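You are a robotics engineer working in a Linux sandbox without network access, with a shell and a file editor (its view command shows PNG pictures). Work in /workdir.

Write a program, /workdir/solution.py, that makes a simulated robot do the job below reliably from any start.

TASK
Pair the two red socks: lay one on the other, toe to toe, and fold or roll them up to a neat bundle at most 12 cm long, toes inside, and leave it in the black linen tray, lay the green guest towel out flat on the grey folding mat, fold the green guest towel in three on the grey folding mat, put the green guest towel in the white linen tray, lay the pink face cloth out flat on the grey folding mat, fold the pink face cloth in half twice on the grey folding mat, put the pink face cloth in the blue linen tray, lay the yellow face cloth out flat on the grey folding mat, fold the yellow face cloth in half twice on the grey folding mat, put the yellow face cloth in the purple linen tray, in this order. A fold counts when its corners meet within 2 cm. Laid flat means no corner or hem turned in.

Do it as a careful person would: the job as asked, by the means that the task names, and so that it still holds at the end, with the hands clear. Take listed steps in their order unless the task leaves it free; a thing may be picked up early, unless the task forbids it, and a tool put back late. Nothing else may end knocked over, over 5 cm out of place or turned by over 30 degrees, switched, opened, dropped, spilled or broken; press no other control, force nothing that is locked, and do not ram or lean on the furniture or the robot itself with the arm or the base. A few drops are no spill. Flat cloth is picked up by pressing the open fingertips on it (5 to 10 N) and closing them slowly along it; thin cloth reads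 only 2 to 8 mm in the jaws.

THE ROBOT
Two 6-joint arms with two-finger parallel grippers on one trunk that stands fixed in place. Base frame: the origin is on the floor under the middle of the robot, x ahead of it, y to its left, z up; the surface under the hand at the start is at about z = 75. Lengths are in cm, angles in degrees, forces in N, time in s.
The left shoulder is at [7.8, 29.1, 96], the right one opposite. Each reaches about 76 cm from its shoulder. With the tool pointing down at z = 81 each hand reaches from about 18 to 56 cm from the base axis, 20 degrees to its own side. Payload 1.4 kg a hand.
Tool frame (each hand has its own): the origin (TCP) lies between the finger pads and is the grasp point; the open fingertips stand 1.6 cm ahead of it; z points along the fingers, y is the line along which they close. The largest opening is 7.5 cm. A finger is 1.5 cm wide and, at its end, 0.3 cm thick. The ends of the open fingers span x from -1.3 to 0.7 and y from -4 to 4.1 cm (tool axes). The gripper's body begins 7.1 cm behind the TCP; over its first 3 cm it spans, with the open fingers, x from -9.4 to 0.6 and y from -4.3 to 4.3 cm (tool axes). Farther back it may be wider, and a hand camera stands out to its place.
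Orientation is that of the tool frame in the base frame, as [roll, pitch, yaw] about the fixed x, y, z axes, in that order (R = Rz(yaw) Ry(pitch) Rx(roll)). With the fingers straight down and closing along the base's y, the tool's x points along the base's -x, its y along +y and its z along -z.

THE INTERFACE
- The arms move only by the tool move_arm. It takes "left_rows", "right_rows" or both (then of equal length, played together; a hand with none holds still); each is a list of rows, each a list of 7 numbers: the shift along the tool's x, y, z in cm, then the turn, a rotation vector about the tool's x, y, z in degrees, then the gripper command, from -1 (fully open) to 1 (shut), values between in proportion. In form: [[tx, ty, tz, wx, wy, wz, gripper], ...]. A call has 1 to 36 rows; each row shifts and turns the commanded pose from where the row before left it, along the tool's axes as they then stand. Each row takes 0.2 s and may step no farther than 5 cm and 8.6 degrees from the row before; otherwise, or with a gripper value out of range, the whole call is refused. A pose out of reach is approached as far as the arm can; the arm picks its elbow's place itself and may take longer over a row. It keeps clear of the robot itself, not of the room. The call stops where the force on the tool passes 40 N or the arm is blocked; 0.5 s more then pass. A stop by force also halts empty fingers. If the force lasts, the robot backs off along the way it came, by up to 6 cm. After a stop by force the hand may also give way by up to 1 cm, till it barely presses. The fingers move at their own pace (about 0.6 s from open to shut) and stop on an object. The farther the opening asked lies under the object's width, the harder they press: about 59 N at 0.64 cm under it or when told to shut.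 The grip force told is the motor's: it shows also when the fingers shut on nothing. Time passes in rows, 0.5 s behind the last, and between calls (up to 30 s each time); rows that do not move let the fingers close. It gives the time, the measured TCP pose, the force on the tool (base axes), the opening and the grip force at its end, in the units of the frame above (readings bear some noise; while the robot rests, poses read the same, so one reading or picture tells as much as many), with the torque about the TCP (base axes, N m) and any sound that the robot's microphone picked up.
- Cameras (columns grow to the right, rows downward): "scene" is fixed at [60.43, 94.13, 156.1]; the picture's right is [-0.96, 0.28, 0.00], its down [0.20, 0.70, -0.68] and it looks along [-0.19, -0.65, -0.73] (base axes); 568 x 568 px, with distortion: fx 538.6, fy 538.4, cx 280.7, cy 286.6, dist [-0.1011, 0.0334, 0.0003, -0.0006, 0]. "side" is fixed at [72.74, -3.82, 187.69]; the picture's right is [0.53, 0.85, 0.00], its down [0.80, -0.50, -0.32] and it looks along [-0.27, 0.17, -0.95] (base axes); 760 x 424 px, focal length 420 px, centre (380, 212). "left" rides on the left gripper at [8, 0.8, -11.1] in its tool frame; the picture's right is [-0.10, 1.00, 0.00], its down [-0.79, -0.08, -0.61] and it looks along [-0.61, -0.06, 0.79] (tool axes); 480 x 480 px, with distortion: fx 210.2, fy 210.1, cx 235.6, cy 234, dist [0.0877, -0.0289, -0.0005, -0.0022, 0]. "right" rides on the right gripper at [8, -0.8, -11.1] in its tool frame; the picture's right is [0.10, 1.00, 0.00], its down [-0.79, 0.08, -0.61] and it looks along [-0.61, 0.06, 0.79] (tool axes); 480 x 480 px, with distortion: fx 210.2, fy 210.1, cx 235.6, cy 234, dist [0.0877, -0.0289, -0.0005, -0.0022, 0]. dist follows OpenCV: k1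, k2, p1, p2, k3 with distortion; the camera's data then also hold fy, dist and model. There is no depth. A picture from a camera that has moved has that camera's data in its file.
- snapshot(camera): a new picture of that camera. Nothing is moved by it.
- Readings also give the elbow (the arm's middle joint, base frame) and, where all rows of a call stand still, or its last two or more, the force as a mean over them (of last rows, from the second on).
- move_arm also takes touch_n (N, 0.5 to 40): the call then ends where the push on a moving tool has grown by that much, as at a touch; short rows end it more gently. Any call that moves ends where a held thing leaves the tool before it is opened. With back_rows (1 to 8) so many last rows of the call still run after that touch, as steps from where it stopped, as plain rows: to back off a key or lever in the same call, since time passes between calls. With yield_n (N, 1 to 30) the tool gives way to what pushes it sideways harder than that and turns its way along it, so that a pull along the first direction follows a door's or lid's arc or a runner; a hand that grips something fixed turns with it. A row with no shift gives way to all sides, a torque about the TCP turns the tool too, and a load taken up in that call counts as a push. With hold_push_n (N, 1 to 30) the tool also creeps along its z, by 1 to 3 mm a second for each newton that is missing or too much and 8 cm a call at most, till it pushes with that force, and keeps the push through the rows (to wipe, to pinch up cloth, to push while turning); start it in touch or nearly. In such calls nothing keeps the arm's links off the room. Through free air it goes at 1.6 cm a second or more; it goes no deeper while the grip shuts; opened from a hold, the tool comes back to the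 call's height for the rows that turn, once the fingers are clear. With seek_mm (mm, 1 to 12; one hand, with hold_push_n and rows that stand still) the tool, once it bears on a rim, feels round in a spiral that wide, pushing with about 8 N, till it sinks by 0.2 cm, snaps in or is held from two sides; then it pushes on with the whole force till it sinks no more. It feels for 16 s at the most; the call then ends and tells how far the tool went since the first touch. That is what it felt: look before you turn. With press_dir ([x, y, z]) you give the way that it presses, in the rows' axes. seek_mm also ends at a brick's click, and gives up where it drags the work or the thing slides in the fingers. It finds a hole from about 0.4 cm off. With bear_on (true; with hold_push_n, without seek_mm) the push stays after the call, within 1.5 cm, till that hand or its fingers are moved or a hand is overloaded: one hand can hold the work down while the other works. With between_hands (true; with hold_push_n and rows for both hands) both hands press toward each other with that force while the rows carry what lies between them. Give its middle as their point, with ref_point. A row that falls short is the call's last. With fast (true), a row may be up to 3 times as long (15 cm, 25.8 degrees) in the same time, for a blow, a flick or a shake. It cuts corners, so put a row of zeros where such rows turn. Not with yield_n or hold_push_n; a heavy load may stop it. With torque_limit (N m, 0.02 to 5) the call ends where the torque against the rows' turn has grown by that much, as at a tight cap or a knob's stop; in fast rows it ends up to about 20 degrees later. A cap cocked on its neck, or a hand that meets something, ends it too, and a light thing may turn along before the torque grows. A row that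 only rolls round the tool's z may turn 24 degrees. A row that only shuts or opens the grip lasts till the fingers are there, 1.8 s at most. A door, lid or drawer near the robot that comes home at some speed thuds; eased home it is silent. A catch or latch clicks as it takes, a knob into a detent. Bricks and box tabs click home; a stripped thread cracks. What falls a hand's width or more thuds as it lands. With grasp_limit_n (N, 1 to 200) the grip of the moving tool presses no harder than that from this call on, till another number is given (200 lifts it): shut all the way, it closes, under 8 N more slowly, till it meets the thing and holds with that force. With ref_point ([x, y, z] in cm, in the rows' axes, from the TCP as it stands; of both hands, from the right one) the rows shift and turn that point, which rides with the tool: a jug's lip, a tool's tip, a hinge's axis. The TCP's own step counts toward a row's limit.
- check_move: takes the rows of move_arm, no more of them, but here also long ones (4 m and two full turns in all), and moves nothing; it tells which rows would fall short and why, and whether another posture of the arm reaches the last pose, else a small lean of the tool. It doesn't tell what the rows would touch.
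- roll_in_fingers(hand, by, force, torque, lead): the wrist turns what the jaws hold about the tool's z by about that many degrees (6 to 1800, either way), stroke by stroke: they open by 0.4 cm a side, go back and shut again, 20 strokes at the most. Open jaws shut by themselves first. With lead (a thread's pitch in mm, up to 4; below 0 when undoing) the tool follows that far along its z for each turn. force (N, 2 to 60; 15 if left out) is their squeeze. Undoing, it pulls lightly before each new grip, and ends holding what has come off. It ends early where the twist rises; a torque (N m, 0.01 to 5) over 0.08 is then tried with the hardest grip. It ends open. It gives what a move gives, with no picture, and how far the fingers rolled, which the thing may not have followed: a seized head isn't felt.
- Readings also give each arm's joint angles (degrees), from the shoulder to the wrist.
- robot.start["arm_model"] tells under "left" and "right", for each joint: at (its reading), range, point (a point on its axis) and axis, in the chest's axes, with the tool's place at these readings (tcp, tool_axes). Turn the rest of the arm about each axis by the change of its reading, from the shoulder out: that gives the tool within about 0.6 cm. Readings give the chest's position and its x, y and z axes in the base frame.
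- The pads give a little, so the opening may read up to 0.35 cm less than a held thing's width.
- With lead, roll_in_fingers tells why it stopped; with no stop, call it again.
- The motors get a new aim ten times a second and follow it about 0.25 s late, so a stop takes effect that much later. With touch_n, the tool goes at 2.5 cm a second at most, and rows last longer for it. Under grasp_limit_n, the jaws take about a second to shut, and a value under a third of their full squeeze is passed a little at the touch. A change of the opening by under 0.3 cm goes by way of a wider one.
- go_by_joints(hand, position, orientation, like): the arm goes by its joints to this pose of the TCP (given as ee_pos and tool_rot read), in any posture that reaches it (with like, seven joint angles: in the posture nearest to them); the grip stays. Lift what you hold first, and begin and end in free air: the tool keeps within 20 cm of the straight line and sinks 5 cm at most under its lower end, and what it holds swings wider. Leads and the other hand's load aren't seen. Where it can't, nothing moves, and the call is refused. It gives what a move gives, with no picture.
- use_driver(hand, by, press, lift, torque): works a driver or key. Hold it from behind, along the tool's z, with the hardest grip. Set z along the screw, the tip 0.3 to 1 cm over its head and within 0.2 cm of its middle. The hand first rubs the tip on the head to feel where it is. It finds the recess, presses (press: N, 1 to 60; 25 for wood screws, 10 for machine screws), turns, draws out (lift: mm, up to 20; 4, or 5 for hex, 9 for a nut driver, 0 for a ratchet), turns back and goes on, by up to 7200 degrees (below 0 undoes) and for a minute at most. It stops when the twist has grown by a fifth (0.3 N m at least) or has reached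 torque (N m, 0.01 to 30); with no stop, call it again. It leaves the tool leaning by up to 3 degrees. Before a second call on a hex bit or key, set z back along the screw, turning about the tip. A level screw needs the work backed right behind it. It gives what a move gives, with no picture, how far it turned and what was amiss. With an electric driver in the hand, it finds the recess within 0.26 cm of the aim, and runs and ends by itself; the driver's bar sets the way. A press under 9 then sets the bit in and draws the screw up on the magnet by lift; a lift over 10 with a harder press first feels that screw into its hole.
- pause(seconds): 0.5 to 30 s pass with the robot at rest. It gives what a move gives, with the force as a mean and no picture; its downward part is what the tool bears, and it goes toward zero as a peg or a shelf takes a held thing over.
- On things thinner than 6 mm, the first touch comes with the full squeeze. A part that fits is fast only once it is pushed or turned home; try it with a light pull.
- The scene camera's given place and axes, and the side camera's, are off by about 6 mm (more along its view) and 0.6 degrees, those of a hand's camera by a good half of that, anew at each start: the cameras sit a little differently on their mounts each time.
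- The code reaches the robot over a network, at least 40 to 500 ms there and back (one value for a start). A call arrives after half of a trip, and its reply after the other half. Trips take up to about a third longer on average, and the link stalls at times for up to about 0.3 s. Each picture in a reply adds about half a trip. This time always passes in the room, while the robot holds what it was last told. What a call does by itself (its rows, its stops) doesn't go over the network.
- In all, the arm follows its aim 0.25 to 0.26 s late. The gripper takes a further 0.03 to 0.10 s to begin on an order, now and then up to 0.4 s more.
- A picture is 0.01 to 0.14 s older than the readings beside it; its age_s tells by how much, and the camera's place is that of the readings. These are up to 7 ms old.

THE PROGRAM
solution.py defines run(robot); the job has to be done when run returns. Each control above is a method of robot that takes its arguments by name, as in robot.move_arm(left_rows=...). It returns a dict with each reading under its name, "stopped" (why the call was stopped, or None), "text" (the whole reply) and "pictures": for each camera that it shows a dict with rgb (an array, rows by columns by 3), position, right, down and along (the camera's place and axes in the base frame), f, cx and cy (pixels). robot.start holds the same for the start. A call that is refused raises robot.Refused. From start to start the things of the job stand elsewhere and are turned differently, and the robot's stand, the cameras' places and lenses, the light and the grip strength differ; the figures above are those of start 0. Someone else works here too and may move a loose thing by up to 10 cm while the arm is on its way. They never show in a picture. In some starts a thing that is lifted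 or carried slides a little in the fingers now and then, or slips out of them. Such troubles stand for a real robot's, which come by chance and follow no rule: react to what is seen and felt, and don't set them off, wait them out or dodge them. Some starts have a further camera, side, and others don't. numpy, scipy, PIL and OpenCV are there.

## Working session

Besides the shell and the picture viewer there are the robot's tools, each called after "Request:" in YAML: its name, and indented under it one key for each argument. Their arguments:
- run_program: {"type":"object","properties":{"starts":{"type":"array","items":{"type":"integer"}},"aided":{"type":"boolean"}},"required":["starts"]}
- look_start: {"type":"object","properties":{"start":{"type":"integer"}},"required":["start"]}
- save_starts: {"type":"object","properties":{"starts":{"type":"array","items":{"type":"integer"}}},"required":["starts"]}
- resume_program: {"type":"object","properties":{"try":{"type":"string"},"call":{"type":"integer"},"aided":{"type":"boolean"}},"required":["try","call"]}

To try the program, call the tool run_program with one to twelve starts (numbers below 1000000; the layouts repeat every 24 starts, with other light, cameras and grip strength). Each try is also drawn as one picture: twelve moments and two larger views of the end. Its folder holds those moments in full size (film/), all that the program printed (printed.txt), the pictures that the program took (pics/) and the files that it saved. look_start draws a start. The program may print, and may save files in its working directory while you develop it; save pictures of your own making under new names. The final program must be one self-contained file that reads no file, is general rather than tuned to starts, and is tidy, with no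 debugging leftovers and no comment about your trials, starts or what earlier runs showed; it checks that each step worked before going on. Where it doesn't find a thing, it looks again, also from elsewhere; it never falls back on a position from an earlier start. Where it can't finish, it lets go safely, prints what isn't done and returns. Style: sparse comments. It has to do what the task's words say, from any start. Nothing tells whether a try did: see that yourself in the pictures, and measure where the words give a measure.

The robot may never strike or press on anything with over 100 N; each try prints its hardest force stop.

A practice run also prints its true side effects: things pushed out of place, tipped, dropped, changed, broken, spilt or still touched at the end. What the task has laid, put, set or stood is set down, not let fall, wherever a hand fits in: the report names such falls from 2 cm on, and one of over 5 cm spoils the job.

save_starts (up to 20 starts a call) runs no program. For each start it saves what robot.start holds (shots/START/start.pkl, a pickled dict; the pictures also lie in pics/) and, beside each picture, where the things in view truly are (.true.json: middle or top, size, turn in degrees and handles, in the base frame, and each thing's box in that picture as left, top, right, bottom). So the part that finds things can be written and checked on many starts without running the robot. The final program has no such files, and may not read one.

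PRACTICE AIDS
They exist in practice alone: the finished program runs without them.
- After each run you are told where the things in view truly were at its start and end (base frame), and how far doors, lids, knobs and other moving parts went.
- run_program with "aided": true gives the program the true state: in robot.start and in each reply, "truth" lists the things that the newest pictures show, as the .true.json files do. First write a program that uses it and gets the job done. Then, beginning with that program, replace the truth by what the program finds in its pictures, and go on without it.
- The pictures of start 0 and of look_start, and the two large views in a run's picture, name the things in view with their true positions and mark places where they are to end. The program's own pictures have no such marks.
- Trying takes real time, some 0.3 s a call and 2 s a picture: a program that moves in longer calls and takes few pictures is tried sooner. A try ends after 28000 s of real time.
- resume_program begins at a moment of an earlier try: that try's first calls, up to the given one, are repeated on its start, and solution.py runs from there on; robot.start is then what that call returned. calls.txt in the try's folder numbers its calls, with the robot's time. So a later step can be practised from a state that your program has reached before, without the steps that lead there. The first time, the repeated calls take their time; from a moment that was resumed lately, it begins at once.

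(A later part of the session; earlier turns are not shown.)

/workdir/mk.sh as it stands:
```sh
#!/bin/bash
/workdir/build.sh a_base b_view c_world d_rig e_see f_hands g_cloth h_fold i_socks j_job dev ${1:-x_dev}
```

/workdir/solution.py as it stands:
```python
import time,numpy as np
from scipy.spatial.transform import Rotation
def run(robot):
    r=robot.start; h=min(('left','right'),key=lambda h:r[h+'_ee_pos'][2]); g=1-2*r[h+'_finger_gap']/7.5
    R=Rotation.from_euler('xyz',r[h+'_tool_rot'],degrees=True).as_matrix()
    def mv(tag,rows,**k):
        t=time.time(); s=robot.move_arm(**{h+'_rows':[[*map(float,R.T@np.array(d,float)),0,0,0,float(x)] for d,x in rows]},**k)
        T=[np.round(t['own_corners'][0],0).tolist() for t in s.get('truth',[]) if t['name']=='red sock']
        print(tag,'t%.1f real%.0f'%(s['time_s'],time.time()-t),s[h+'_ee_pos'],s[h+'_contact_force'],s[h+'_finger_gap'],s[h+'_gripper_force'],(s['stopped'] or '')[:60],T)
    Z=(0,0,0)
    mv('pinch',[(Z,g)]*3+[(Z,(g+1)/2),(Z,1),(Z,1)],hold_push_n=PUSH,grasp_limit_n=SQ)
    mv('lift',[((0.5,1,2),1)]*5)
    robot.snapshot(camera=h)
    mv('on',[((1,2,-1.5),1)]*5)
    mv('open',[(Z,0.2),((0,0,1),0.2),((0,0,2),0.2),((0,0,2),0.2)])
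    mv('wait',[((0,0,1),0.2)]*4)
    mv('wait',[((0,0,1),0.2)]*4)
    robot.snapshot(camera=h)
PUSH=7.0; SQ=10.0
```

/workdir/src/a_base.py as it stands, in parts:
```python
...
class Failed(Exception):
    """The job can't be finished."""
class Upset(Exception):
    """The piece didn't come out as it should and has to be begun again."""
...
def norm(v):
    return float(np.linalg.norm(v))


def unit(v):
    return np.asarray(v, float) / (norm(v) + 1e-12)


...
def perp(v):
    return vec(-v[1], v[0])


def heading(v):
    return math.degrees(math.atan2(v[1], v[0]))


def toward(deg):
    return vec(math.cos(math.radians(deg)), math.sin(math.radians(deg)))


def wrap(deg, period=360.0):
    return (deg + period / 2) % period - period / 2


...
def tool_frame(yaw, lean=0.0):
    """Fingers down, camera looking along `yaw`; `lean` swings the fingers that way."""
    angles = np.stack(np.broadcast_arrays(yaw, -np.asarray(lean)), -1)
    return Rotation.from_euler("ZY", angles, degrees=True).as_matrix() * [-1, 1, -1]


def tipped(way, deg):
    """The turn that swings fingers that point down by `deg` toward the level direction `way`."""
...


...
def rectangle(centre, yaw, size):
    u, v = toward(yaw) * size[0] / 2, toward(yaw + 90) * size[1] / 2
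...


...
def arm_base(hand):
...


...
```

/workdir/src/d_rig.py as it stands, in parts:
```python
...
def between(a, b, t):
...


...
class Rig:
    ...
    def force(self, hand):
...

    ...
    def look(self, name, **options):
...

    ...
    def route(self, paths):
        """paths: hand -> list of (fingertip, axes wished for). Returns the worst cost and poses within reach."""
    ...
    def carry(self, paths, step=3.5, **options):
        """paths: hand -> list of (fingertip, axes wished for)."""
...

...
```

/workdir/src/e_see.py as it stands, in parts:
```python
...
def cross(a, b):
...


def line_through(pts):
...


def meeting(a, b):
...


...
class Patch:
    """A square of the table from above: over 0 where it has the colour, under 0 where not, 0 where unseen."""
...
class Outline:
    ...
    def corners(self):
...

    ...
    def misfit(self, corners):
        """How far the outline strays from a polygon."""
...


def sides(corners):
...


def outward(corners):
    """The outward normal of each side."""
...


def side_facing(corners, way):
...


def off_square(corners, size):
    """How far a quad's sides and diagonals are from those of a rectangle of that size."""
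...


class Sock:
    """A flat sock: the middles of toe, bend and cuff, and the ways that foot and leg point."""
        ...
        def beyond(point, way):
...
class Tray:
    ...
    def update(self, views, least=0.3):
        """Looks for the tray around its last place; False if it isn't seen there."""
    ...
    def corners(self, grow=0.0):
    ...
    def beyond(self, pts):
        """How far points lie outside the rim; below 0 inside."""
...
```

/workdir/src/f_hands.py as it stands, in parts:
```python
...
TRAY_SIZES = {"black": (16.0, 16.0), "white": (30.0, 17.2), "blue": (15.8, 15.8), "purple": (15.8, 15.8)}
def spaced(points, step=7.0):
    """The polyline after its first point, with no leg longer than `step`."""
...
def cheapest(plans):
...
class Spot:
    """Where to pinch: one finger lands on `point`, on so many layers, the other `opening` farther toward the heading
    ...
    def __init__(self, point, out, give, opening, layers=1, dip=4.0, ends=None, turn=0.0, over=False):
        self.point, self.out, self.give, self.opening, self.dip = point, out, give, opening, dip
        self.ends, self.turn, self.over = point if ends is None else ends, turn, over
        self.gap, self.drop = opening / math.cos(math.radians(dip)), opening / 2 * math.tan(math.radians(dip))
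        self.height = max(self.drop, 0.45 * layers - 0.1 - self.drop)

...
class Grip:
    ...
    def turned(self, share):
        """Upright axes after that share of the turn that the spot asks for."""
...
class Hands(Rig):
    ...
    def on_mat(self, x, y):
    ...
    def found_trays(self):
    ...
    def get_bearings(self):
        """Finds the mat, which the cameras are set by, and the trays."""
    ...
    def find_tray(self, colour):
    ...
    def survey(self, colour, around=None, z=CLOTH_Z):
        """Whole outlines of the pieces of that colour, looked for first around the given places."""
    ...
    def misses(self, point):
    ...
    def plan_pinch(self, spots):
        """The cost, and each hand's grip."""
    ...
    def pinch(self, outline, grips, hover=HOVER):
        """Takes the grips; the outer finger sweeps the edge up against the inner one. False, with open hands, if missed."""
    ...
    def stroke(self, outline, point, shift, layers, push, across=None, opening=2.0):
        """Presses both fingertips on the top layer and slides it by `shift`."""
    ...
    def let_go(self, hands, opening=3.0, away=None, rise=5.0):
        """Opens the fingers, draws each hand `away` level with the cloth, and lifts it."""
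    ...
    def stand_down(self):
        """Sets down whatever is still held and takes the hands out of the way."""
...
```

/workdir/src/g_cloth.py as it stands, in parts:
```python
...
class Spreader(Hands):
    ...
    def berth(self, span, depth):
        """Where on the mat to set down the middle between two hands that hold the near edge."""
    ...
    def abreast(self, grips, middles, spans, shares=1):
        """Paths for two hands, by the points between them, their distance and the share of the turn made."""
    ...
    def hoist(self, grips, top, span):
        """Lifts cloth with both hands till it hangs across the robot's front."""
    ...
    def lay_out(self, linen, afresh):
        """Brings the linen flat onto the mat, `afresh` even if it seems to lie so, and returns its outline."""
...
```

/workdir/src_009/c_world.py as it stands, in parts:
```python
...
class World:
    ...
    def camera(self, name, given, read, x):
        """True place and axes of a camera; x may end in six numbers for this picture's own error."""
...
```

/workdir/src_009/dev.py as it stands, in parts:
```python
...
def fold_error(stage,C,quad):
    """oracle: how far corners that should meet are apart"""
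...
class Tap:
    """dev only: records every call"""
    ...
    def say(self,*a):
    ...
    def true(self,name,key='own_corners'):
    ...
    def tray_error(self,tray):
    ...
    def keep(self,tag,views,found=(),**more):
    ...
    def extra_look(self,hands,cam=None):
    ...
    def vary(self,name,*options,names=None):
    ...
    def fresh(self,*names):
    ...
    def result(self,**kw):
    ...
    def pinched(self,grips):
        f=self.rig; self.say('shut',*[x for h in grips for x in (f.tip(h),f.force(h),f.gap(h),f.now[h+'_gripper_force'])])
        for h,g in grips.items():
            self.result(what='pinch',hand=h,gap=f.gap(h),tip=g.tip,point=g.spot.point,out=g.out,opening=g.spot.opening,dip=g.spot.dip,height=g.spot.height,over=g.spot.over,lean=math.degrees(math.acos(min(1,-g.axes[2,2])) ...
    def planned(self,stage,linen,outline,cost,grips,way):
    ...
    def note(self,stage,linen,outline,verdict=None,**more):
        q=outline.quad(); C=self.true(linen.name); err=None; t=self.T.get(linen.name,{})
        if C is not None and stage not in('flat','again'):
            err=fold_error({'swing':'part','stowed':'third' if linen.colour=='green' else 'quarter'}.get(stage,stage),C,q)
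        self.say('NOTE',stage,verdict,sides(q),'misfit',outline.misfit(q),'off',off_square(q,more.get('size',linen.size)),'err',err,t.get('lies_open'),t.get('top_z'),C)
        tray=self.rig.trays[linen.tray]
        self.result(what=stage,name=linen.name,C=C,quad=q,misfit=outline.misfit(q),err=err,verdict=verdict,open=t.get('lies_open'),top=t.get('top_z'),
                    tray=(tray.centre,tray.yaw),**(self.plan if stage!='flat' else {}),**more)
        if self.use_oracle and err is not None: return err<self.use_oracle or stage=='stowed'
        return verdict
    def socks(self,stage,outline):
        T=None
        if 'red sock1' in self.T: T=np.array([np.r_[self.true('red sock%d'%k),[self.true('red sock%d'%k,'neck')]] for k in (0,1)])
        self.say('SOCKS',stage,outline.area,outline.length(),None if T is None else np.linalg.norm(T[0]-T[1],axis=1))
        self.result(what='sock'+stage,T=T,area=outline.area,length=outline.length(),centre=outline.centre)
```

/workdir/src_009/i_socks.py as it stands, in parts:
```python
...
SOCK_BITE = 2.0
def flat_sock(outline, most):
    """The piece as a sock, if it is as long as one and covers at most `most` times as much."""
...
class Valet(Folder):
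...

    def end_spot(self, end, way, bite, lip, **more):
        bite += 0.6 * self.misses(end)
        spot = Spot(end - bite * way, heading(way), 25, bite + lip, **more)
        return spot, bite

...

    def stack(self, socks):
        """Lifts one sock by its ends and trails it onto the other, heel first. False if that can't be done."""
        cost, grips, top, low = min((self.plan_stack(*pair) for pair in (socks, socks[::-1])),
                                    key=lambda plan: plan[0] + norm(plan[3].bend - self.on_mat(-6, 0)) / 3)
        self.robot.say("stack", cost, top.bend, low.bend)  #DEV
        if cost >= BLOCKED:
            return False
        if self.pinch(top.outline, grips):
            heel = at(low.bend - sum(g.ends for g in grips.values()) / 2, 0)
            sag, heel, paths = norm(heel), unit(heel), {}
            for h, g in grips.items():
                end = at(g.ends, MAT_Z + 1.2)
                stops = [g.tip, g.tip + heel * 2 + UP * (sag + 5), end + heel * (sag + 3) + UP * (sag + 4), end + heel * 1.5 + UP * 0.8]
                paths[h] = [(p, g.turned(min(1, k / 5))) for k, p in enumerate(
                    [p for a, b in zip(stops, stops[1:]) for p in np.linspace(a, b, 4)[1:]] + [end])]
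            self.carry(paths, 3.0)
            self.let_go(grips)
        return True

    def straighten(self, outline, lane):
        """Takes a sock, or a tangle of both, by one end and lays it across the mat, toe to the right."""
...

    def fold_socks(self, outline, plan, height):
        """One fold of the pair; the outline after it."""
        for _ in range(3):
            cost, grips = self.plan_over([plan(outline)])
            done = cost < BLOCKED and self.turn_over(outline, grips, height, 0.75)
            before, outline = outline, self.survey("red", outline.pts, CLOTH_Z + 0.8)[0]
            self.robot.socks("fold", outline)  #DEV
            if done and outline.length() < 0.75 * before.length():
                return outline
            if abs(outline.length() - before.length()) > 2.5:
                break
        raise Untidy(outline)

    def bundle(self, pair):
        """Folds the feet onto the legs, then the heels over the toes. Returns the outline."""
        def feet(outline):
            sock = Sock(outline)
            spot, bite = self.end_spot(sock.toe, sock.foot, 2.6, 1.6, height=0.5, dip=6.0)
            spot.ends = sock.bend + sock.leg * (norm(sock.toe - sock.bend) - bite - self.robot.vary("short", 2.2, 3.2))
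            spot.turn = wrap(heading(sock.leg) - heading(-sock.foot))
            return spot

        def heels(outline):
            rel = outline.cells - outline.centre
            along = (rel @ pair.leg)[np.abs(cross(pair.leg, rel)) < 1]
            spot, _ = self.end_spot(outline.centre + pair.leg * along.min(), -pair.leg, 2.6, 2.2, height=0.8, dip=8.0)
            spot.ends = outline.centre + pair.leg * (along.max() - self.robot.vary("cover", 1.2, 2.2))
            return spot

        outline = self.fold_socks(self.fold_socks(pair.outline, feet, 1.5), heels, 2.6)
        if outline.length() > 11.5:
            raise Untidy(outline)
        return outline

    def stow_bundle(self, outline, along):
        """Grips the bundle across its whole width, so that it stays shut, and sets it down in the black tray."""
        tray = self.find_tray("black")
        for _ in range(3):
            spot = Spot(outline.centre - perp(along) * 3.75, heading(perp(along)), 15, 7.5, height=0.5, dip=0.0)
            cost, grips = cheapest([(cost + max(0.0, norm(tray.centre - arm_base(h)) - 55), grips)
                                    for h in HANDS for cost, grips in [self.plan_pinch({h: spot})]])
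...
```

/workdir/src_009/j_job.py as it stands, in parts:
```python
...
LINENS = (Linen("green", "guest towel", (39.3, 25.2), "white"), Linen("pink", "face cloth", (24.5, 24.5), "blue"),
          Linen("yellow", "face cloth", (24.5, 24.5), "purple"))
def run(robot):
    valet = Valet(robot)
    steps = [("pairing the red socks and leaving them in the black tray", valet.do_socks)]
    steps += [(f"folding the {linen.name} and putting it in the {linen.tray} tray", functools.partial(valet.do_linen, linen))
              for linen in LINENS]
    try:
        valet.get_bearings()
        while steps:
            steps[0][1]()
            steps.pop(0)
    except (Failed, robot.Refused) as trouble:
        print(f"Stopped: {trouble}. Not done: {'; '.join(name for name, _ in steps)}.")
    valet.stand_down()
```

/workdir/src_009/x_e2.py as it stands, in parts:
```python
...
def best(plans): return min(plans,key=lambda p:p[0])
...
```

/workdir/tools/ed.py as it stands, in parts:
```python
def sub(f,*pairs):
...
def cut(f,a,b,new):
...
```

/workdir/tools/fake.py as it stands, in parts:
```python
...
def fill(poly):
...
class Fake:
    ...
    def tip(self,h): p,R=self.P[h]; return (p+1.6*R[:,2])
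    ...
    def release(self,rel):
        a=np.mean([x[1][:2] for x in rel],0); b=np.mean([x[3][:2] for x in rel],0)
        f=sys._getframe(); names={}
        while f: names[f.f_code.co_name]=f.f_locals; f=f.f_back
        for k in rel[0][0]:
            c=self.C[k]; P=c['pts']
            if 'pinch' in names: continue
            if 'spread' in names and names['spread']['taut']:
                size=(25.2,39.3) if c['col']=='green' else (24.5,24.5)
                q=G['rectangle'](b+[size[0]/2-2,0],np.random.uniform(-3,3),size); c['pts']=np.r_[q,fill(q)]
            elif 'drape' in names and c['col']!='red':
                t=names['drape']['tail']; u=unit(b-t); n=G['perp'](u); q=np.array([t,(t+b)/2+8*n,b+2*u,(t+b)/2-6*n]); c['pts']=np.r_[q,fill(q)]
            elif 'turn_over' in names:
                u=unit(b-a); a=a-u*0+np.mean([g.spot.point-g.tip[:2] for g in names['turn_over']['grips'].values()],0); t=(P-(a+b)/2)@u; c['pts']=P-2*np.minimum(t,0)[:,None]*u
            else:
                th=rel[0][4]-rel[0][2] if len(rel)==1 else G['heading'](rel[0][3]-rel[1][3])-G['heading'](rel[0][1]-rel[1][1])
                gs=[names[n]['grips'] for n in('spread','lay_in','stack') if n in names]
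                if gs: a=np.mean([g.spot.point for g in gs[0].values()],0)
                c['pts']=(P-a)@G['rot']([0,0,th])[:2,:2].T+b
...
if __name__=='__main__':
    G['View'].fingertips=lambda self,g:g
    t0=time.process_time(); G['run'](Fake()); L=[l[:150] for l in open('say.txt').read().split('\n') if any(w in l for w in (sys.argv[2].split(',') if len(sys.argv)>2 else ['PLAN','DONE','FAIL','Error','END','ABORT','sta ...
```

```bash
cd /workdir; cat > src/h_fold.py <<'EOF'
# ---------------------------------------------------------------- folding and putting away

INSET = 2.2  # from a corner along the edge to the fingers


def arcs(grips, height, arc, count=9):
    """For each grip the way over to where it ends, `height` above the mat."""
    paths = {}
    for h, g in grips.items():
        way = at(g.ends, MAT_Z + height) - g.tip
        paths[h] = [(g.tip + way * (1 - math.cos(t)) / 2 + UP * arc * norm(way) / 2 * math.sin(t), g.turned(t / math.pi))
                    for t in np.linspace(0, math.pi, count + 1)[1:]]
    return paths


def handle(quad, way, bias=(0, 0)):
    """A point on the side that faces `way`, off its middle by the share `bias` of its length, and the outward normal."""
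    k = side_facing(quad, way)
    a, b = np.roll(quad, -k, 0)[:2]
    return (a + b) / 2 + (b - a) * (unit(b - a) @ bias), outward(quad)[k]


class Folder(Spreader):
    """Folds linen and lays it into its tray."""

    def edge_spot(self, edge, out, layers, skew=0.0, give=12, deeper=0.0, **more):
        """A spot on a straight edge; thick edges need a deeper bite and a lower outer finger."""
        bite, lip, dip = 1.9 + deeper + 0.5 * self.misses(edge), 1.0, 4.0
        if layers > 1:
            bite, lip = bite + self.robot.vary("bite", 0.4, 0.75) * (layers - 1), self.robot.vary("lip", 0.6, 1.1)
            dip += self.robot.vary("dip", 5.0, 9.0, 14.0) * (layers - 1) ** 0.6
        return Spot(edge - bite * out, heading(out) + skew, give, bite + lip, layers, dip, **more)

    def plan_over(self, spots):
        """Cost and grips for turning these spots over, with either hand at each."""
        plans = []
        for hands in (HANDS, HANDS[::-1]):
            cost, grips = self.plan_pinch(dict(zip(hands, spots)))
            plans.append((cost if cost >= BLOCKED else cost + self.route(arcs(grips, 1.2, 0.6, 3))[0], grips))
        return cheapest(plans)

    def plan_fold(self, quad, k, past, tuck=0.0):
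        """Cost, grips and outward heading for laying the corners of side k `past` those across from them.
        The corner farther from the left arm is set in by `tuck`."""
        (a, b, c, d), out, plans = np.roll(quad, -k, 0), outward(quad)[k], []
        farther = np.sign(norm(a - arm_base("left")) - norm(b - arm_base("left")))
        for inset in (INSET, 3.5, 5.0):
            spots = []
            for s, corner, goal in ((1, a, d), (-1, b, c)):
                edge = corner + s * inset * unit(b - a)
                spot = self.edge_spot(edge, out, 1, -10 * s, 17, turn=20 * s, over=True)
                spot.ends = goal + s * (inset + tuck * (s == farther)) * unit(c - d) + (edge - spot.point) - past * out
                spots.append(spot)
            cost, grips = self.plan_over(spots)
            plans.append((cost + 1.5 * (inset - INSET), grips, out))
            if not BLOCKED < cost < 2.5 * BLOCKED:
                break
        return cheapest(plans)

    def plan_narrow_fold(self, quad, way, bias, past):
        """The same for one hand and the short, double side that faces `way`."""
        (edge, out), goal = handle(quad, way, bias), handle(quad, -way, bias)[0]
        spot = self.edge_spot(edge, out, 2, over=True)
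        spot.ends = goal + (edge - spot.point) - past * out
        return (*self.plan_over([spot]), out)

    def turn_over(self, outline, grips, height, arc, away=0.0):
        if not self.pinch(outline, grips):
            return False
        paths = arcs(grips, height, arc)
        self.carry(paths, 2.5)
        self.robot.say("over", *[x for h in grips for x in (self.tip(h) - paths[h][-1][0], self.force(h), self.gap(h))]); self.robot.extra_look(grips)  #DEV
        self.let_go(grips, away={h: away * unit(g.ends - g.tip[:2]) for h, g in grips.items()})
        return True

    def inspect(self, linen, around, size, layers, stage):
        """The piece's outline, if it is a neat rectangle of that size."""
        outline = self.survey(linen.colour, around, CLOTH_Z + 0.25 * (layers - 1))[0]
        quad = outline.quad()
        neat = outline.misfit(quad) < 1.2 + self.slack and off_square(quad, size) < 1.8 + self.slack
        neat = self.robot.note(stage, linen, outline, neat, size=size)  #DEV
        if not neat:
            raise Upset(f"the {linen.name} lies askew")
        return outline

    def fold(self, linen, outline, plan, act, layers, sizes, stage):
        """Makes the fold that `plan` finds for the piece's corners. Returns the outline and the way the crease faces."""
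        self.robot.fresh()  #DEV
        for _ in range(4):
            cost, grips, crease = plan(outline.quad())
            self.robot.planned(stage, linen, outline, cost, grips, crease)  #DEV
            if cost >= BLOCKED:
                break
            if act(outline, grips):
                return self.inspect(linen, self.bound(grips, crease, sizes[1]), sizes[1], layers[1], stage), crease
            outline = self.inspect(linen, outline.pts, sizes[0], layers[0], "again")
        raise Upset(f"can't get hold of the {linen.name}")

    def bound(self, grips, crease, size):
        """Roughly where a piece lies after a fold."""
        return rectangle(np.mean([g.ends for g in grips.values()], 0) + 3 * crease, heading(crease), (min(size) + 3, max(size)))

    def fold_in_four(self, linen, outline):
        """Returns the outline, its size and layers, and a function that finds where to lift it."""
        whole, half, quarter = (np.divide(linen.size, parts) for parts in ((1, 1), (1, 2), (2, 2)))

        def first(quad):
            plans = [self.plan_fold(quad, k, self.robot.vary("past", 0.5, 1.0), self.robot.vary("tuck", 0.0, 1.2)) for k in range(4)]
            return min(plans, key=lambda plan: plan[0] - plan[2][0])

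        def second(quad):
            bias = -crease * self.robot.vary("place", 0.0, 0.2)
            plans = [self.plan_narrow_fold(quad, s * perp(crease), bias, self.robot.vary("past", 0.3, 1.0)) for s in (1, -1)]
            return min(plans, key=lambda plan: plan[0] + 2 * unit(arm_base("left") - quad.mean(0)) @ plan[2])

        def handles(quad):
            by = self.robot.vary("by", "mid", "near", "corner", "hem", "spine", "knot")
            if by in ("corner", "knot"):
                s = 1 if by == "knot" else -1
                return [(quad[(quad @ (s * (spine + crease))).argmax()], unit(s * (spine + crease)), 1.2 * (s < 0))]
            way, bias = {"mid": (-spine, 0 * crease), "near": (-spine, -0.22 * crease), "hem": (-crease, -0.15 * spine), "spine": (spine, 0 * crease)}[by]
            return [(*handle(quad, way, bias), 0.0)]

        outline, crease = self.fold(linen, outline, first, lambda *a: self.turn_over(*a, 1.8, self.robot.vary("arc", 0.55, 0.8), self.robot.vary("away", 0, 1.5)),
                                    (1, 2), (whole, half), "half")
        outline, spine = self.fold(linen, outline, second, lambda *a: self.turn_over(*a, self.robot.vary("end", 1.9, 2.6), self.robot.vary("arc", 0.6, 0.9), self.robot.vary("away", 0, 1.5)),
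                                   (2, 4), (half, quarter), "quarter")
        return outline, quarter, 4, handles

    def plan_lift(self, quad, k):
        """Cost and grips for taking side k by its corners to turn it across the robot's front, and the way to the robot."""
        (a, b), out, plans = np.roll(quad, -k, 0)[:2], outward(quad)[k], []
        for hands, skew, inset in itertools.product((HANDS, HANDS[::-1]), (10, 30), (INSET, 3.5)):
            over, spots = hands[0] == "left", {}
            turn = wrap(self.world.x[2] + 180 * over - heading(out))
            for h, s, corner in zip(hands, (1, -1), (a, b)):
                spots[h] = self.edge_spot(corner + s * inset * unit(b - a), out, 1, -skew * s, 12 + skew / 2, over=over,
                                          ends=self.berth(21, 10)[:2] + (0, 10 * SIDE[h]), turn=turn + 2 * skew * s * over)
            cost, grips = self.plan_pinch(spots)
            plans.append((cost + skew / 30 + 1.5 * (inset - INSET), grips, -toward(self.world.x[2])))
        return cheapest(plans)

    def far_end(self, linen, guess, ahead):
        """The middle of the piece's end that faces `ahead`, and its outward normal, seen while the hands are full."""
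        views = [self.look(name, **({"own": False} if name in HANDS else {})) for name in HANDS + ("scene",)]
        patch, steps = Patch(views, linen.colour, guess, 16), np.arange(-7, 7, 0.1)
        rays = guess + np.arange(-9, 9.1, 0.5)[:, None, None] * perp(ahead) + steps[:, None] * ahead
        value = patch.at(rays)
        hit = (value[:, :-8] > 0.3) & (value[:, 4:-4] > 0) & (value[:, 5:-3] <= 0) & (value[:, 8:] < -0.3)
        pts = np.array([ray[4 + np.flatnonzero(hits)[-1]] for ray, hits in zip(rays, hit) if hits.any()])
        self.robot.keep("end", views, edge=pts); self.robot.say("far end", len(pts))  #DEV
        if len(pts) < 8:
            return guess, ahead
        for _ in range(2):
            mid, along = line_through(pts)
            off = np.abs(cross(along, pts - mid))
            pts = pts[off <= max(0.3, np.quantile(off, 0.75))]
        along = along if np.ptp(pts @ along) > 9 else perp(ahead)
        return meeting((mid, along), (guess, ahead)), -perp(along)

    def lay_doubled(self, linen, outline, grips):
        """Lifts the towel by one end, lays it down toward the robot and brings that end back over a third of it."""
        if not self.pinch(outline, grips):
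            return False
        length, ahead = linen.size[0], toward(self.world.x[2])
        span = norm(grips["left"].spot.point - grips["right"].spot.point) - self.robot.vary("loose", 0.2, 0.8)
        far = self.berth(span, 0)[:2] + 10.5 * ahead

        def way(*stops):
            return [at(far - back * ahead, MAT_Z + height) for back, height in stops]

        self.hoist(grips, *way((0, length)), span)
        down = spaced(way((0, length), (0, length - 2.5), (26, 11.5)), 5) + way((26.5, 10.3), (23.5, 8.8), (20.5, 7), (18, 4.7))
        self.carry(self.abreast(grips, down, span), 3.0)
        end, out = self.far_end(linen, far, ahead)
        turn = wrap(heading(out) - heading(ahead))
        goal = end - out * (self.robot.vary("reach", 13.6, 14.4) + 1.9)
        self.robot.say("doubling", end - far, turn, self.gap("left"), self.gap("right")); self.robot.landed(linen, end, far, turn)  #DEV
        self.carry({h: [(at(goal + perp(out) * SIDE[h] * span / 2 - out * back, MAT_Z + height), rot([0, 0, turn]) @ g.turned(1))
                        for back, height in ((0.8, 3.2), (0, 1.8))] for h, g in grips.items()}, 1.5)
        self.let_go(grips, away={h: out * self.robot.vary("away", 0, 1.5) for h in HANDS})
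        return True

    def fold_in_three(self, linen, outline):
        whole, part, third = (np.multiply(linen.size, (share, 1)) for share in (1, 2 / 3, 1 / 3))

        def first(quad):
            return cheapest([self.plan_lift(quad, k) for k in np.argsort(sides(quad))[:2]])

        def second(quad):
            return self.plan_fold(quad, side_facing(quad, -crease), self.robot.vary("past", 0.0, 0.7))

        def handles(quad):
            by = self.robot.vary("by", "end", "end", "flap", "spine")
            return [(*handle(quad, way), 0.0) for way in {"end": (perp(crease), -perp(crease)), "flap": (crease,), "spine": (-crease,)}[by]]

        outline, crease = self.fold(linen, outline, first, functools.partial(self.lay_doubled, linen), (1, 2), (whole, part), "part")
        outline, _ = self.fold(linen, outline, second, lambda *a: self.turn_over(*a, 2.3, self.robot.vary("arc", 0.55, 0.8), self.robot.vary("away", 0, 1.5)),
                               (2, 3), (part, third), "third")
        return outline, third, 3, handles

    def plan_stow(self, quad, handles, layers, tray):
        """Cost, grips, the heading along which to lay the piece into the tray, and how much of it hangs."""
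        plans, k = [], sides(quad).argmax()
        lie = heading(quad[(k + 1) % 4] - quad[k] + quad[(k + 2) % 4] - quad[(k + 3) % 4])
        for (edge, out, deeper), side in itertools.product(handles, range(0, 4, 1 + (tray.size[0] > tray.size[1]))):
            shortest = wrap(tray.yaw + 90 * side - lie)
            for h, turn in itertools.product(HANDS, (shortest, shortest - math.copysign(360, shortest))):
                spot, way = self.edge_spot(edge, out, layers, deeper=deeper, turn=turn), heading(out) + turn
                spot.ends = tray.centre + rot([0, 0, turn])[:2, :2] @ (spot.point - quad.mean(0)) + 0.5 * toward(way)
                if abs(turn) < 230 and norm(spot.ends - arm_base(h)) < 70:
                    cost, grips = self.plan_pinch({h: spot})
                    R, hang = grips[h].turned(1), ((spot.point - quad) @ out).max()
                    cost += 2 * self.route({h: [(at(spot.ends - toward(way) * hang, MAT_Z + hang + 5), R),
                                                (at(spot.ends, MAT_Z + 1.5), R)]})[0]
                    plans.append((cost + abs(turn) / 180, grips, way, hang))
        return cheapest(plans + [(99.0, None, 0.0, 0.0)])

    def moved_tray(self, hand, tray):
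        """How far the tray has been turned, if it was moved, judged from the hand that hovers over it and the fixed camera."""
        centre, yaw = tray.centre, tray.yaw
        views = [self.look(hand), self.look("scene")]
        seen = tray.update(views)
        self.robot.keep("recheck", views); self.robot.say("recheck", seen, tray.centre - centre, self.robot.tray_error(tray))  #DEV
        if not seen or norm(tray.centre - centre) < 2.5:
            tray.centre, tray.yaw = centre, yaw
        return wrap(tray.yaw - yaw, 90)

    def lay_in(self, grips, tray, way, hang, layers):
        """Peels the piece off the mat, carries it hanging and lays it into the tray, trailing."""
        (h, grip), = grips.items()
        back, top = at(toward(grip.out + 180), 0), MAT_Z + hang + 5.5
        drag, ends = self.robot.vary("drag", 0.0, 1.5) + hang / 25, grip.ends - tray.centre
        peel = self.robot.vary("peel", 0.85, 0.3)
        up = [grip.tip + (peel * back + UP) * hang * t for t in (0.3, 0.6, 0.9)]
        over = spaced([up[-1], at(up[-1], top), at(grip.ends - toward(way) * (hang + drag - 1), top)])
        shares = np.r_[[0] * len(up), np.linspace(0, 1, len(over))]
        self.carry({h: [(p, grip.turned(t)) for p, t in zip(up + over, shares)]}, 3.5)
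        turn = self.moved_tray(h, tray)
        ahead, R = at(toward(way + turn), 0), rot([0, 0, turn]) @ grip.turned(1)
        R2 = tipped(ahead[:2], -self.robot.vary("tilt", 0, 30)) @ R
        end = at(tray.centre, MAT_Z + 0.6 + 0.25 * layers) + rot([0, 0, turn]) @ at(ends, 0)
        run, fall = ahead * (hang + drag - 1), UP * (hang - 1)
        down = [(at(end - run, top), R)] + [(end - run * (1 - t - 0.3 * t * (1 - t)) + fall * (1 - t + 0.3 * t * (1 - t)),
                                             between((end, R), (end, R2), t)[1]) for t in np.linspace(0, 1, 6)]
        self.carry({h: down}, 2.0)
        self.robot.say("in", self.tip(h) - end, self.force(h), self.gap(h)); self.robot.extra_look(grips)  #DEV
        self.let_go(grips, self.robot.vary("open", 2.0, 3.5))

    def stow(self, linen, outline, size, layers, handles):
        tray = self.find_tray(linen.tray)
        self.robot.fresh()  #DEV
        for _ in range(4):
            quad = outline.quad()
            cost, grips, way, hang = self.plan_stow(quad, handles(quad), layers, tray)
            if cost >= BLOCKED:
                cost, grips, way, hang = self.plan_stow(quad, [(*handle(quad, out), 0.0) for out in outward(quad)], layers, tray)
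                self.robot.V["by"] = (0, "any")  #DEV
            self.robot.planned("stow", linen, outline, cost, grips, toward(way))  #DEV
            if cost >= 2 * BLOCKED:
                raise Failed(f"can't bring the {linen.name} to the {linen.tray} linen tray")
            if self.pinch(outline, grips):
                self.lay_in(grips, tray, way, hang, layers)
                outline = self.inspect(linen, tray.corners(), size, layers, "stowed")
                if tray.beyond(outline.pts).max() < 1.0 + self.slack:
                    return
                break
            outline = self.inspect(linen, outline.pts, size, layers, "again")
        raise Upset(f"the {linen.name} isn't in its tray")

    def do_linen(self, linen):
        fold = self.fold_in_three if linen.size[0] > linen.size[1] else self.fold_in_four
        for attempt, self.slack in enumerate((0.0, 0.0, 0.0, 0.3, 0.6, 1.0)):
            try:
                return self.stow(linen, *fold(linen, self.lay_out(linen, attempt > 0)))
            except Upset as upset:
                self.robot.say("UPSET", upset)  #DEV
                self.stand_down()
        raise Failed(f"the {linen.name} won't fold neatly")
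EOF
python3 - <<'EOF'
import sys; sys.path.insert(0,'/workdir/tools')
from ed import *
print(open('/workdir/tools/ed.py').read())
EOF
cat build.sh
```

```text
def sub(f,*pairs):
    s=open('/workdir/src/'+f).read()
    for a,b in zip(pairs[::2],pairs[1::2]):
        assert s.count(a)==1,(f,a,s.count(a)); s=s.replace(a,b)
    open('/workdir/src/'+f,'w').write(s)
def cut(f,a,b,new):
    s=open('/workdir/src/'+f).read(); i=s.index(a); j=s.index(b,i) if b else len(s); open('/workdir/src/'+f,'w').write(s[:i]+new+s[j:])

#!/bin/bash
cd /workdir/src; out=/workdir/solution.py; : > $out
for f in "$@"; do cat $f.py >> $out; printf '\n\n' >> $out; done
python3 -c "import ast;ast.parse(open('$out').read())"
```

View /workdir/start0/pics/000_scene.png

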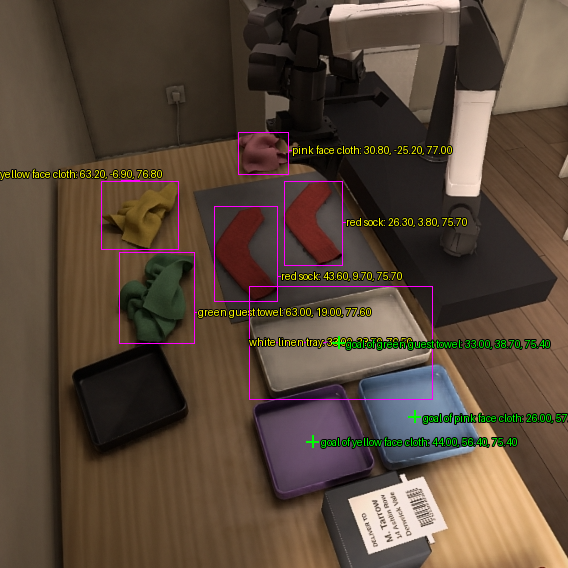

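```bash
cd /workdir; wc -l src/h_fold.py; grep -n "Untidy\|height=" src/[a-j]_*.py; python3 - <<'EOF'
import sys; sys.path.insert(0,'/workdir/tools')
from ed import *
cut('i_socks.py','    def end_spot(','    def stack(','''    def end_spot(self, end, way, bite, lip, layers=1, dip=4.0, **more):
        bite += 0.6 * self.misses(end)
        return Spot(end - bite * way, heading(way), 25, bite + lip, layers, dip, **more), bite

    def plan_stack(self, top, low):
        """Cost and grips for laying one sock on the other by toe and cuff."""
        spots = []
        for end, way, goal, goal_way, bite, past in ((top.cuff, top.leg, low.cuff, low.leg, SOCK_BITE, 0.9),
                                                     (top.toe, top.foot, low.toe, low.foot, SOCK_BITE + 0.4, 1.5)):
            spot, bite = self.end_spot(end, way, bite, 1.2, turn=wrap(heading(goal_way) - heading(way)))
            spot.ends = goal - (bite - past) * goal_way
            spots.append(spot)
        plans = []
        for hands in (HANDS, HANDS[::-1]):
            cost, grips = self.plan_pinch(dict(zip(hands, spots)))
            cost += self.route({h: [(at(g.ends, MAT_Z + 1.2), g.turned(1))] for h, g in grips.items()})[0]
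            plans.append((cost + abs(spots[0].turn) / 20, grips, top, low))
        return cheapest(plans)

''')
cut('i_socks.py','    def fold_socks(',None,'''    def fold_socks(self, outline, plan, height):
        """One fold of the pair; the outline after it."""
        for _ in range(3):
            cost, grips = self.plan_over([plan(outline)])
            done = cost < BLOCKED and self.turn_over(outline, grips, height, 0.75)
            before, outline = outline, self.survey("red", outline.pts, CLOTH_Z + 0.8)[0]
            self.robot.socks("fold", outline)  #DEV
            if done and outline.length() < 0.75 * before.length():
                return outline
            if abs(outline.length() - before.length()) > 2.5:
                break
        raise Upset("the socks won't fold")

    def bundle(self, pair):
        """Folds the feet onto the legs, then the heels over the toes. Returns the outline."""
        def feet(outline):
            sock = Sock(outline)
            spot, bite = self.end_spot(sock.toe, sock.foot, 3.0, 1.2, 2, self.robot.vary("toedip", 7.0, 13.0))
            inner = perp(sock.leg) * np.sign(cross(sock.leg, sock.foot))
            spot.ends = sock.bend + sock.leg * (norm(sock.toe - sock.bend) - bite - self.robot.vary("short", 3.8, 4.8)) + self.robot.vary("inner", 1.0, 1.8) * inner
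            spot.turn = wrap(heading(sock.leg) - heading(-sock.foot))
            return spot

        def heels(outline):
            rel = outline.cells - outline.centre
            along = (rel @ pair.leg)[np.abs(cross(pair.leg, rel)) < 1]
            spot, _ = self.end_spot(outline.centre + pair.leg * along.min(), -pair.leg, 3.0, 1.6, 4, self.robot.vary("heeldip", 12.0, 18.0))
            spot.ends = outline.centre + pair.leg * (along.max() - self.robot.vary("cover", -0.5, -1.5, 0.8))
            return spot

        outline = self.fold_socks(self.fold_socks(pair.outline, feet, 1.5), heels, 2.6)
        if outline.length() > 11.8 + self.slack:
            raise Upset("the bundle is too long")
        return outline

    def stow_bundle(self, outline, along):
        """Grips the bundle across its whole width, so that it stays shut, and sets it down in the black tray."""
        tray = self.find_tray("black")
        for _ in range(3):
            spot = Spot(outline.centre - perp(along) * 3.75, heading(perp(along)), 15, 7.5, 1.3, 0.0)
            cost, grips = cheapest([(cost + max(0.0, norm(tray.centre - arm_base(h)) - 55), grips)
                                    for h in HANDS for cost, grips in [self.plan_pinch({h: spot})]])
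            if self.pinch(outline, grips, hover=6):
                break
            outline = self.survey("red", outline.pts, CLOTH_Z + 1.0)[0]
            if outline.length() > 11.8 + self.slack:
                raise Upset("the bundle has come open")
        else:
            raise Upset("can't get hold of the bundle")
        (h, grip), = grips.items()
        way = unit(tray.centre - arm_base(h))
        short = way * np.clip(norm(tray.centre - arm_base(h)) - 64, 0, 2.5)
        over = spaced([grip.tip, grip.tip + UP * 12, at(tray.centre - short, MAT_Z + 14)])
        turn = wrap(heading(way) - grip.yaw)
        self.carry({h: [(p, tool_frame(grip.yaw + turn * t)) for p, t in zip(over, np.linspace(0, 1, len(over)))]})
        self.moved_tray(h, tray)
        self.carry({h: [(at(tray.centre - short, MAT_Z + z), tool_frame(heading(way))) for z in (14, 8, 2)]})
        self.robot.say("in", self.tip(h), self.force(h), self.gap(h))  #DEV
        self.let_go(grips, 5.0, {h: -way * 2}, 7.0)
        outline = self.survey("red", tray.corners(), CLOTH_Z + 1.2)[0]
        self.robot.socks("stowed", outline)  #DEV
        if outline.length() > 14.5 + self.slack or tray.beyond(outline.pts).max() > 1.5 + self.slack:
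            raise Upset("the bundle isn't neatly in its tray")

    def do_socks(self):
        around, self.slack, afresh = self.world.mat(shrink=2), 0.0, False
        for _ in range(16):
            pieces = self.survey("red", around)[:2]
            self.robot.socks("look", pieces[0])  #DEV
            socks = [None if afresh else flat_sock(piece, 1.2 if len(pieces) == 2 else 1.45) for piece in pieces]
            around, afresh = np.concatenate([self.world.mat(shrink=2)] + [piece.pts for piece in pieces]), False
            try:
                if len(pieces) == 1 and socks[0]:
                    return self.stow_bundle(self.bundle(socks[0]), socks[0].leg)
                if not (len(pieces) == 2 and all(socks) and self.stack(socks)):
                    k = socks.index(None) if None in socks else int(np.argmax([piece.centre[0] for piece in pieces]))
                    rest = pieces[k - 1].centre - self.on_mat(0, 0)
                    self.straighten(pieces[k], -3 if len(pieces) == 1 else -7 if rest[0] > 0 else 9)
                elif not self.missed:
                    around = min(pieces, key=lambda piece: norm(piece.centre - self.tip("left")[:2] / 2 - self.tip("right")[:2] / 2)).pts
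            except Upset as upset:
                self.robot.say("UPSET", upset)  #DEV
                self.stand_down()
                self.slack, afresh, around = self.slack + 0.3, True, None
        raise Failed("the red socks won't make a neat bundle")
''')
sub('j_job.py','except (Failed, robot.Refused)','except (Failed, Upset, robot.Refused)')
sub('dev.py',"dip=g.spot.dip,height","dip=g.spot.dip,layers=g.spot.layers,force=f.force(h),height",
 "tray=(tray.centre,tray.yaw),","tray=(tray.centre,tray.yaw),F=self.true(linen.name,'corners'),",
 "    def socks(self,stage,outline):","""    def landed(self,linen,end,far,turn):
        self.result(what='landed',C=self.true(linen.name),end=end,far=far,turn=turn)
    def socks(self,stage,outline):""",
 "centre=outline.centre)","centre=outline.centre,F=[self.true('red sock%d'%k,'corners') for k in (0,1)] if T is not None else None)")
sub('f_hands.py',"self.ends, self.turn, self.over = point if","self.layers = layers  #DEV\n        self.ends, self.turn, self.over = point if")
EOF
cat > src/x_dev.py <<'EOF'
class Lab(Valet):
    """dev experiment: one linen over and over, a make-believe tray on the mat, nudges by the truth"""
    virtual=True
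    def find_tray(self,colour):
        if colour=='black' or not self.virtual: return super().find_tray(colour)
        t=Tray(colour,TRAY_SIZES[colour]); t.virtual=True; r=self.robot.rng
        t.centre=self.on_mat(r.uniform(-2,1),float(np.clip(12-self.world.x[1],-8,5))); t.yaw=r.uniform(-12,12)+(r.uniform(-30,30) if colour!='white' else 0)
        return t
    def moved_tray(self,hand,tray):
        return 0.0 if hasattr(tray,'virtual') else super().moved_tray(hand,tray)
    def plan_pinch(self,spots):
        if getattr(self,'stowing',0) and 'right' in spots: return 99.0,super().plan_pinch(spots)[1]
        return super().plan_pinch(spots)
    def plan_stow(self,*a):
        self.stowing=1
        try: return super().plan_stow(*a)
        finally: self.stowing=0
    def fold(self,linen,outline,plan,act,layers,sizes,stage):
        outline,crease=super().fold(linen,outline,plan,act,layers,sizes,stage); tap=self.robot; r=tap.rng
        if stage=='part': return outline,crease
        keep=dict(tap.V)
        if r.random()<P_IRON:
            tap.fresh(); q=outline.quad(); e,out=handle(q,crease); L=sides(q)[side_facing(q,crease)]
            tap.planned('iron',linen,outline,0,{},crease); push=tap.vary('ipush',8.0,20.0)
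            for s in ((-0.25,0.25) if L>18 else (0,)):
                self.stroke(outline,e-out*0.9+perp(out)*L*s,perp(out)*0.01,layers[1],push,perp(out),6.0)
            outline=self.survey(linen.colour,outline.pts,outline.patch.z)[0]; tap.note('iron_'+stage,linen,outline,True,size=sizes[1])
        if r.random()<P_NUDGE:
            tap.fresh(); q=outline.quad(); C=tap.true(linen.name); mid=q.mean(0)
            open_=q[np.argsort(q@crease)[:2]]; best=None
            for c in open_:
                near=C[np.linalg.norm(C[:,:2]-c,axis=1)<5]
                if len(near)<(2 if stage!='third' else 1): continue
                top=near[near[:,2].argmax()][:2]; goal=c if stage=='third' else near[np.argsort(near[:,2])[:-1]][:,:2].mean(0)
                if best is None or norm(goal-top)>norm(best[1]-best[0]): best=top,goal
            if best is not None:
                top,goal=best; d=goal-top; d=unit(d)*np.clip(norm(d),1.0,2.5); inward=outward(q)[(outward(q)@(top-mid))>0]; inward=-inward.sum(0) if len(inward)==2 else unit(mid-top)*1.4
                p=top+inward*tap.vary('in',1.8,3.2); tap.planned('nudge',linen,outline,0,{},d); tap.plan['at']=p; tap.plan['corner']=top
                self.stroke(outline,p,d*1.2,layers[1],tap.vary('npush',1.0,2.5,6.0))
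                outline=self.survey(linen.colour,outline.pts,outline.patch.z)[0]; tap.note('nudge_'+stage,linen,outline,True,size=sizes[1])
        return outline,crease
    def cycle(self,linen,afresh):
        self.slack=0.5; tap=self.robot
        fold=self.fold_in_three if linen.size[0]>linen.size[1] else self.fold_in_four
        outline,size,layers,handles=fold(linen,self.lay_out(linen,afresh))
        self.virtual=time.time()-tap.t0<CAP-LAST
        self.stow(linen,outline,size,layers,handles)
        return not self.virtual
def run(robot):
    tap=Tap(robot,CAP); f=Lab(tap); tap.rig=f; tap.use_oracle=ORACLE; tap.P.update(FIXED)
    try:
        f.get_bearings()
        tap.say('trays',*[x for t in f.found_trays() for x in (t.colour,t.centre,tap.tray_error(t))])
        try: tap.say('JOB socks'); f.do_socks(); tap.say('DONE socks')
        except Exception: tap.say('FAILED',traceback.format_exc()[-600:]); f.stand_down()
        L=LINENS[tap.no%3]; bad=0
        for n in range(CYCLES):
            try:
                tap.say('JOB',L.name)
                if f.cycle(L,n>0): break
                tap.say('DONE',L.name)
            except Upset as u: tap.say('UPSET',u); f.stand_down()
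            except Exception:
                tap.say('FAILED',traceback.format_exc()[-600:]); f.stand_down(); bad+=1
                if bad>3: break
        f.stand_down(); tap.say('END')
    except (Exception,TimeUp): tap.say('ABORT',traceback.format_exc()[-300:])
CAP=4500; LAST=700; CYCLES=30; ORACLE=5.0; P_IRON=0.25; P_NUDGE=0.5; FIXED=dict(extra=0)
EOF
python3 - <<'EOF'
import sys; sys.path.insert(0,'/workdir/tools')
from ed import *
sub('dev.py',"""err=fold_error({'swing':'part','stowed':'third' if linen.colour=='green' else 'quarter'}.get(stage,stage),C,q)""","""err=fold_error({'stowed':'third' if linen.colour=='green' else 'quarter'}.get(stage,stage.split('_')[-1]),C,q)""")
s=open('/workdir/tools/fake.py').read()
s=s.replace("if 'spread' in names and names['spread']['taut']:","""if 'lay_doubled' in names:
                n=names['lay_doubled']; q=G['rectangle'](n['far']-[13.3,0],np.random.uniform(-2,2),(26.6,25.2)); c['pts']=np.r_[q[[0]],q[[0,3]]-[14,0],q[[3]],fill(q)]
            elif 'spread' in names:""")
s=s.replace("G['View'].fingertips=lambda self,g:g","G['View'].fingertips=lambda self,g:g; G['CYCLES']=int(os.environ.get('CYCLES',2)); G['LAST']=float(os.environ.get('LAST',0))")
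s=s.replace("['PLAN','DONE',","['PLAN','UPSET','DONE',")
open('/workdir/tools/fake.py','w').write(s)
EOF
./mk.sh; export OMP_NUM_THREADS=1 OPENBLAS_NUM_THREADS=1; (timeout 500 python3 tools/fake.py 0 > /tmp/f0.txt 2>&1 &  timeout 500 python3 tools/fake.py 1 > /tmp/f1.txt 2>&1; wait); cat /tmp/f0.txt /tmp/f1.txt
```

```text
279 src/h_fold.py
src/i_socks.py:80:        raise Untidy(outline)
src/i_socks.py:86:            spot, bite = self.end_spot(sock.toe, sock.foot, 2.6, 1.6, height=0.5, dip=6.0)
src/i_socks.py:94:            spot, _ = self.end_spot(outline.centre + pair.leg * along.min(), -pair.leg, 2.6, 2.2, height=0.8, dip=8.0)
src/i_socks.py:100:            raise Untidy(outline)
src/i_socks.py:107:            spot = Spot(outline.centre - perp(along) * 3.75, heading(perp(along)), 15, 7.5, height=0.5, dip=0.0)
src/i_socks.py:114:                raise Untidy(outline)
src/i_socks.py:116:            raise Untidy(outline)
src/i_socks.py:130:            raise Untidy(outline)
src/i_socks.py:148:            except Untidy as untidy:
[#2 4/1] stack 1.77 [45.7,7.3] [28.3,1.3]
[#40 88/2] DONE socks
[#64 138/4] PLAN part 3.71 ['left','right'] [-1.0,0.0] {}
[#80 169/5] PLAN third 1.01 ['right','left'] [1.0,0.0] {'past': 0.0}
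[#89 191/6] PLAN nudge 0 [] [0.1,1.0] {'in': 3.2}
[#96 205/6] PLAN stow 0.72 ['left'] [1.0,-0.0] {'by': 'end','bite': 0.75,'lip': 1.1,'dip': 5.0}
[#105 229/6] DONE green guest towel
[#122 265/8] PLAN part 3.41 ['left','right'] [-1.0,0.0] {}
[#138 295/9] PLAN third 1.02 ['right','left'] [1.0,-0.0] {'past': 0.0}
[#147 317/9] PLAN nudge 0 [] [0.0,-1.0] {'in': 1.8}
[#154 331/10] PLAN stow 0.64 ['left'] [1.0,0.2] {'by': 'end','bite': 0.75,'lip': 1.1,'dip': 9.0}
[#163 352/10] DONE green guest towel
[#164 357/10] END
cpu 9.922438475
[#2 4/1] stack 3.05 [43.9,2.7] [27.9,-3.8]
[#27 56/2] UPSET the bundle is too long
[#141 324/6] FAILED Traceback (most recent call last):
Failed: the red socks won't make a neat bundle
[#158 361/8] PLAN half 0.76 ['right','left'] [1.0,0.0] {'past': 0.5,'tuck': 0.0}
[#167 383/9] PLAN nudge 0 [] [0.0,0.0] {'in': 1.8}
[#169 385/9] PLAN quarter 0.04 ['right'] [0.0,-1.0] {'place': 0.2,'past': 0.3,'bite': 0.4,'lip': 0.6,'dip': 14.0}
[#177 403/10] PLAN nudge 0 [] [0.9,0.4] {'in': 1.8}
[#179 405/10] PLAN stow 0.08 ['left'] [1.0,-0.0] {'by': 'any','bite': 0.75,'lip': 1.1,'dip': 9.0}
[#188 425/11] DONE pink face cloth
[#213 476/14] PLAN half 0.79 ['right','left'] [1.0,-0.0] {'past': 0.5,'tuck': 1.2}
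[#222 498/14] PLAN nudge 0 [] [0.0,0.0] {'in': 3.2}
[#229 512/15] PLAN quarter 0.04 ['right'] [-0.0,-1.0] {'place': 0.0,'past': 0.3,'bite': 0.4,'lip': 0.6,'dip': 5.0}
[#237 533/15] PLAN stow 0.49 ['left'] [1.0,-0.0] {'by': 'any','bite': 0.4,'lip': 0.6,'dip': 14.0}
[#246 553/16] DONE pink face cloth
[#247 558/16] END
cpu 15.979629651000002
```

```bash
cd /workdir; sed -i "s/^                cost, grips, way, hang = self.plan_stow(quad, \[(\*handle/                self.robot.say('blocked', cost, self.robot.V)  #DEV\n&/" src/h_fold.py; ./mk.sh; export OMP_NUM_THREADS=1 OPENBLAS_NUM_THREADS=1; (CYCLES=8 timeout 500 python3 tools/fake.py 1 blocked,'PLAN stow',UPSET,'SOCKS fold' > /tmp/f0.txt 2>&1 &  CYCLES=8 timeout 500 python3 tools/fake.py 17 blocked,'PLAN stow',UPSET,'SOCKS fold' > /tmp/f1.txt 2>&1; wait); cat /tmp/f0.txt /tmp/f1.txt
```

```text
[#19 40/1] SOCKS fold 128.36 19.53 [0.6,0.2,0.5,0.5,17.5]
[#27 55/2] SOCKS fold 74.6 10.38 [0.6,0.4,0.5,0.5,17.5]
[#89 188/5] PLAN stow 0.1 ['left'] [-0.1,1.0] {'by': 'near','bite': 0.75,'lip': 0.6,'dip': 9.0}
[#137 291/8] PLAN stow 0.12 ['left'] [0.4,0.9] {'by': 'mid','bite': 0.4,'lip': 0.6,'dip': 14.0}
[#193 421/11] PLAN stow 1.13 ['left'] [-1.0,0.1] {'by': 'hem','bite': 0.75,'lip': 1.1,'dip': 14.0}
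[#235 519/13] PLAN stow 1.21 ['left'] [1.0,-0.3] {'by': 'knot','bite': 0.4,'lip': 0.6,'dip': 9.0}
[#276 618/15] PLAN stow 0.1 ['left'] [0.2,1.0] {'by': 'near','bite': 0.4,'lip': 0.6,'dip': 5.0}
[#318 710/18] PLAN stow 0.21 ['left'] [0.4,0.9] {'by': 'near','bite': 0.4,'lip': 1.1,'dip': 9.0}
[#374 831/20] PLAN stow 0.31 ['left'] [0.9,-0.4] {'by': 'knot','bite': 0.4,'lip': 1.1,'dip': 5.0}
[#422 939/23] PLAN stow 0.56 ['left'] [0.3,-1.0] {'by': 'spine','bite': 0.4,'lip': 1.1,'dip': 14.0}
cpu 23.208326364
[#21 46/2] SOCKS fold 118.48 19.55 [2.5,0.2,0.2,0.2,17.2]
[#29 61/2] SOCKS fold 86.04 13.11 [1.7,3.1,0.2,0.2,17.2]
[#29 61/2] UPSET the bundle is too long
[#213 478/10] blocked 17.93 {'by': (np.int64(0),'mid'),'bite': (np.int64(1),0.75),'lip': (np.int64(0),0.6),'dip': (np.int64(2),14.0)}
[#213 478/11] PLAN stow 17.93 ['left'] [0.0,1.0] {'by': 'any','bite': 0.75,'lip': 0.6,'dip': 14.0}
[#255 579/14] blocked 17.92 {'by': (np.int64(3),'hem'),'bite': (np.int64(1),0.75),'lip': (np.int64(0),0.6),'dip': (np.int64(0),5.0)}
[#255 579/14] PLAN stow 1.88 ['left'] [1.0,0.2] {'by': 'any','bite': 0.75,'lip': 0.6,'dip': 5.0}
[#288 661/17] UPSET the yellow face cloth lies askew
[#306 699/19] UPSET can't get hold of the yellow face cloth
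[#324 737/20] UPSET can't get hold of the yellow face cloth
[#342 775/22] UPSET can't get hold of the yellow face cloth
[#360 816/23] UPSET can't get hold of the yellow face cloth
[#378 854/25] UPSET can't get hold of the yellow face cloth
cpu 24.589142389
```

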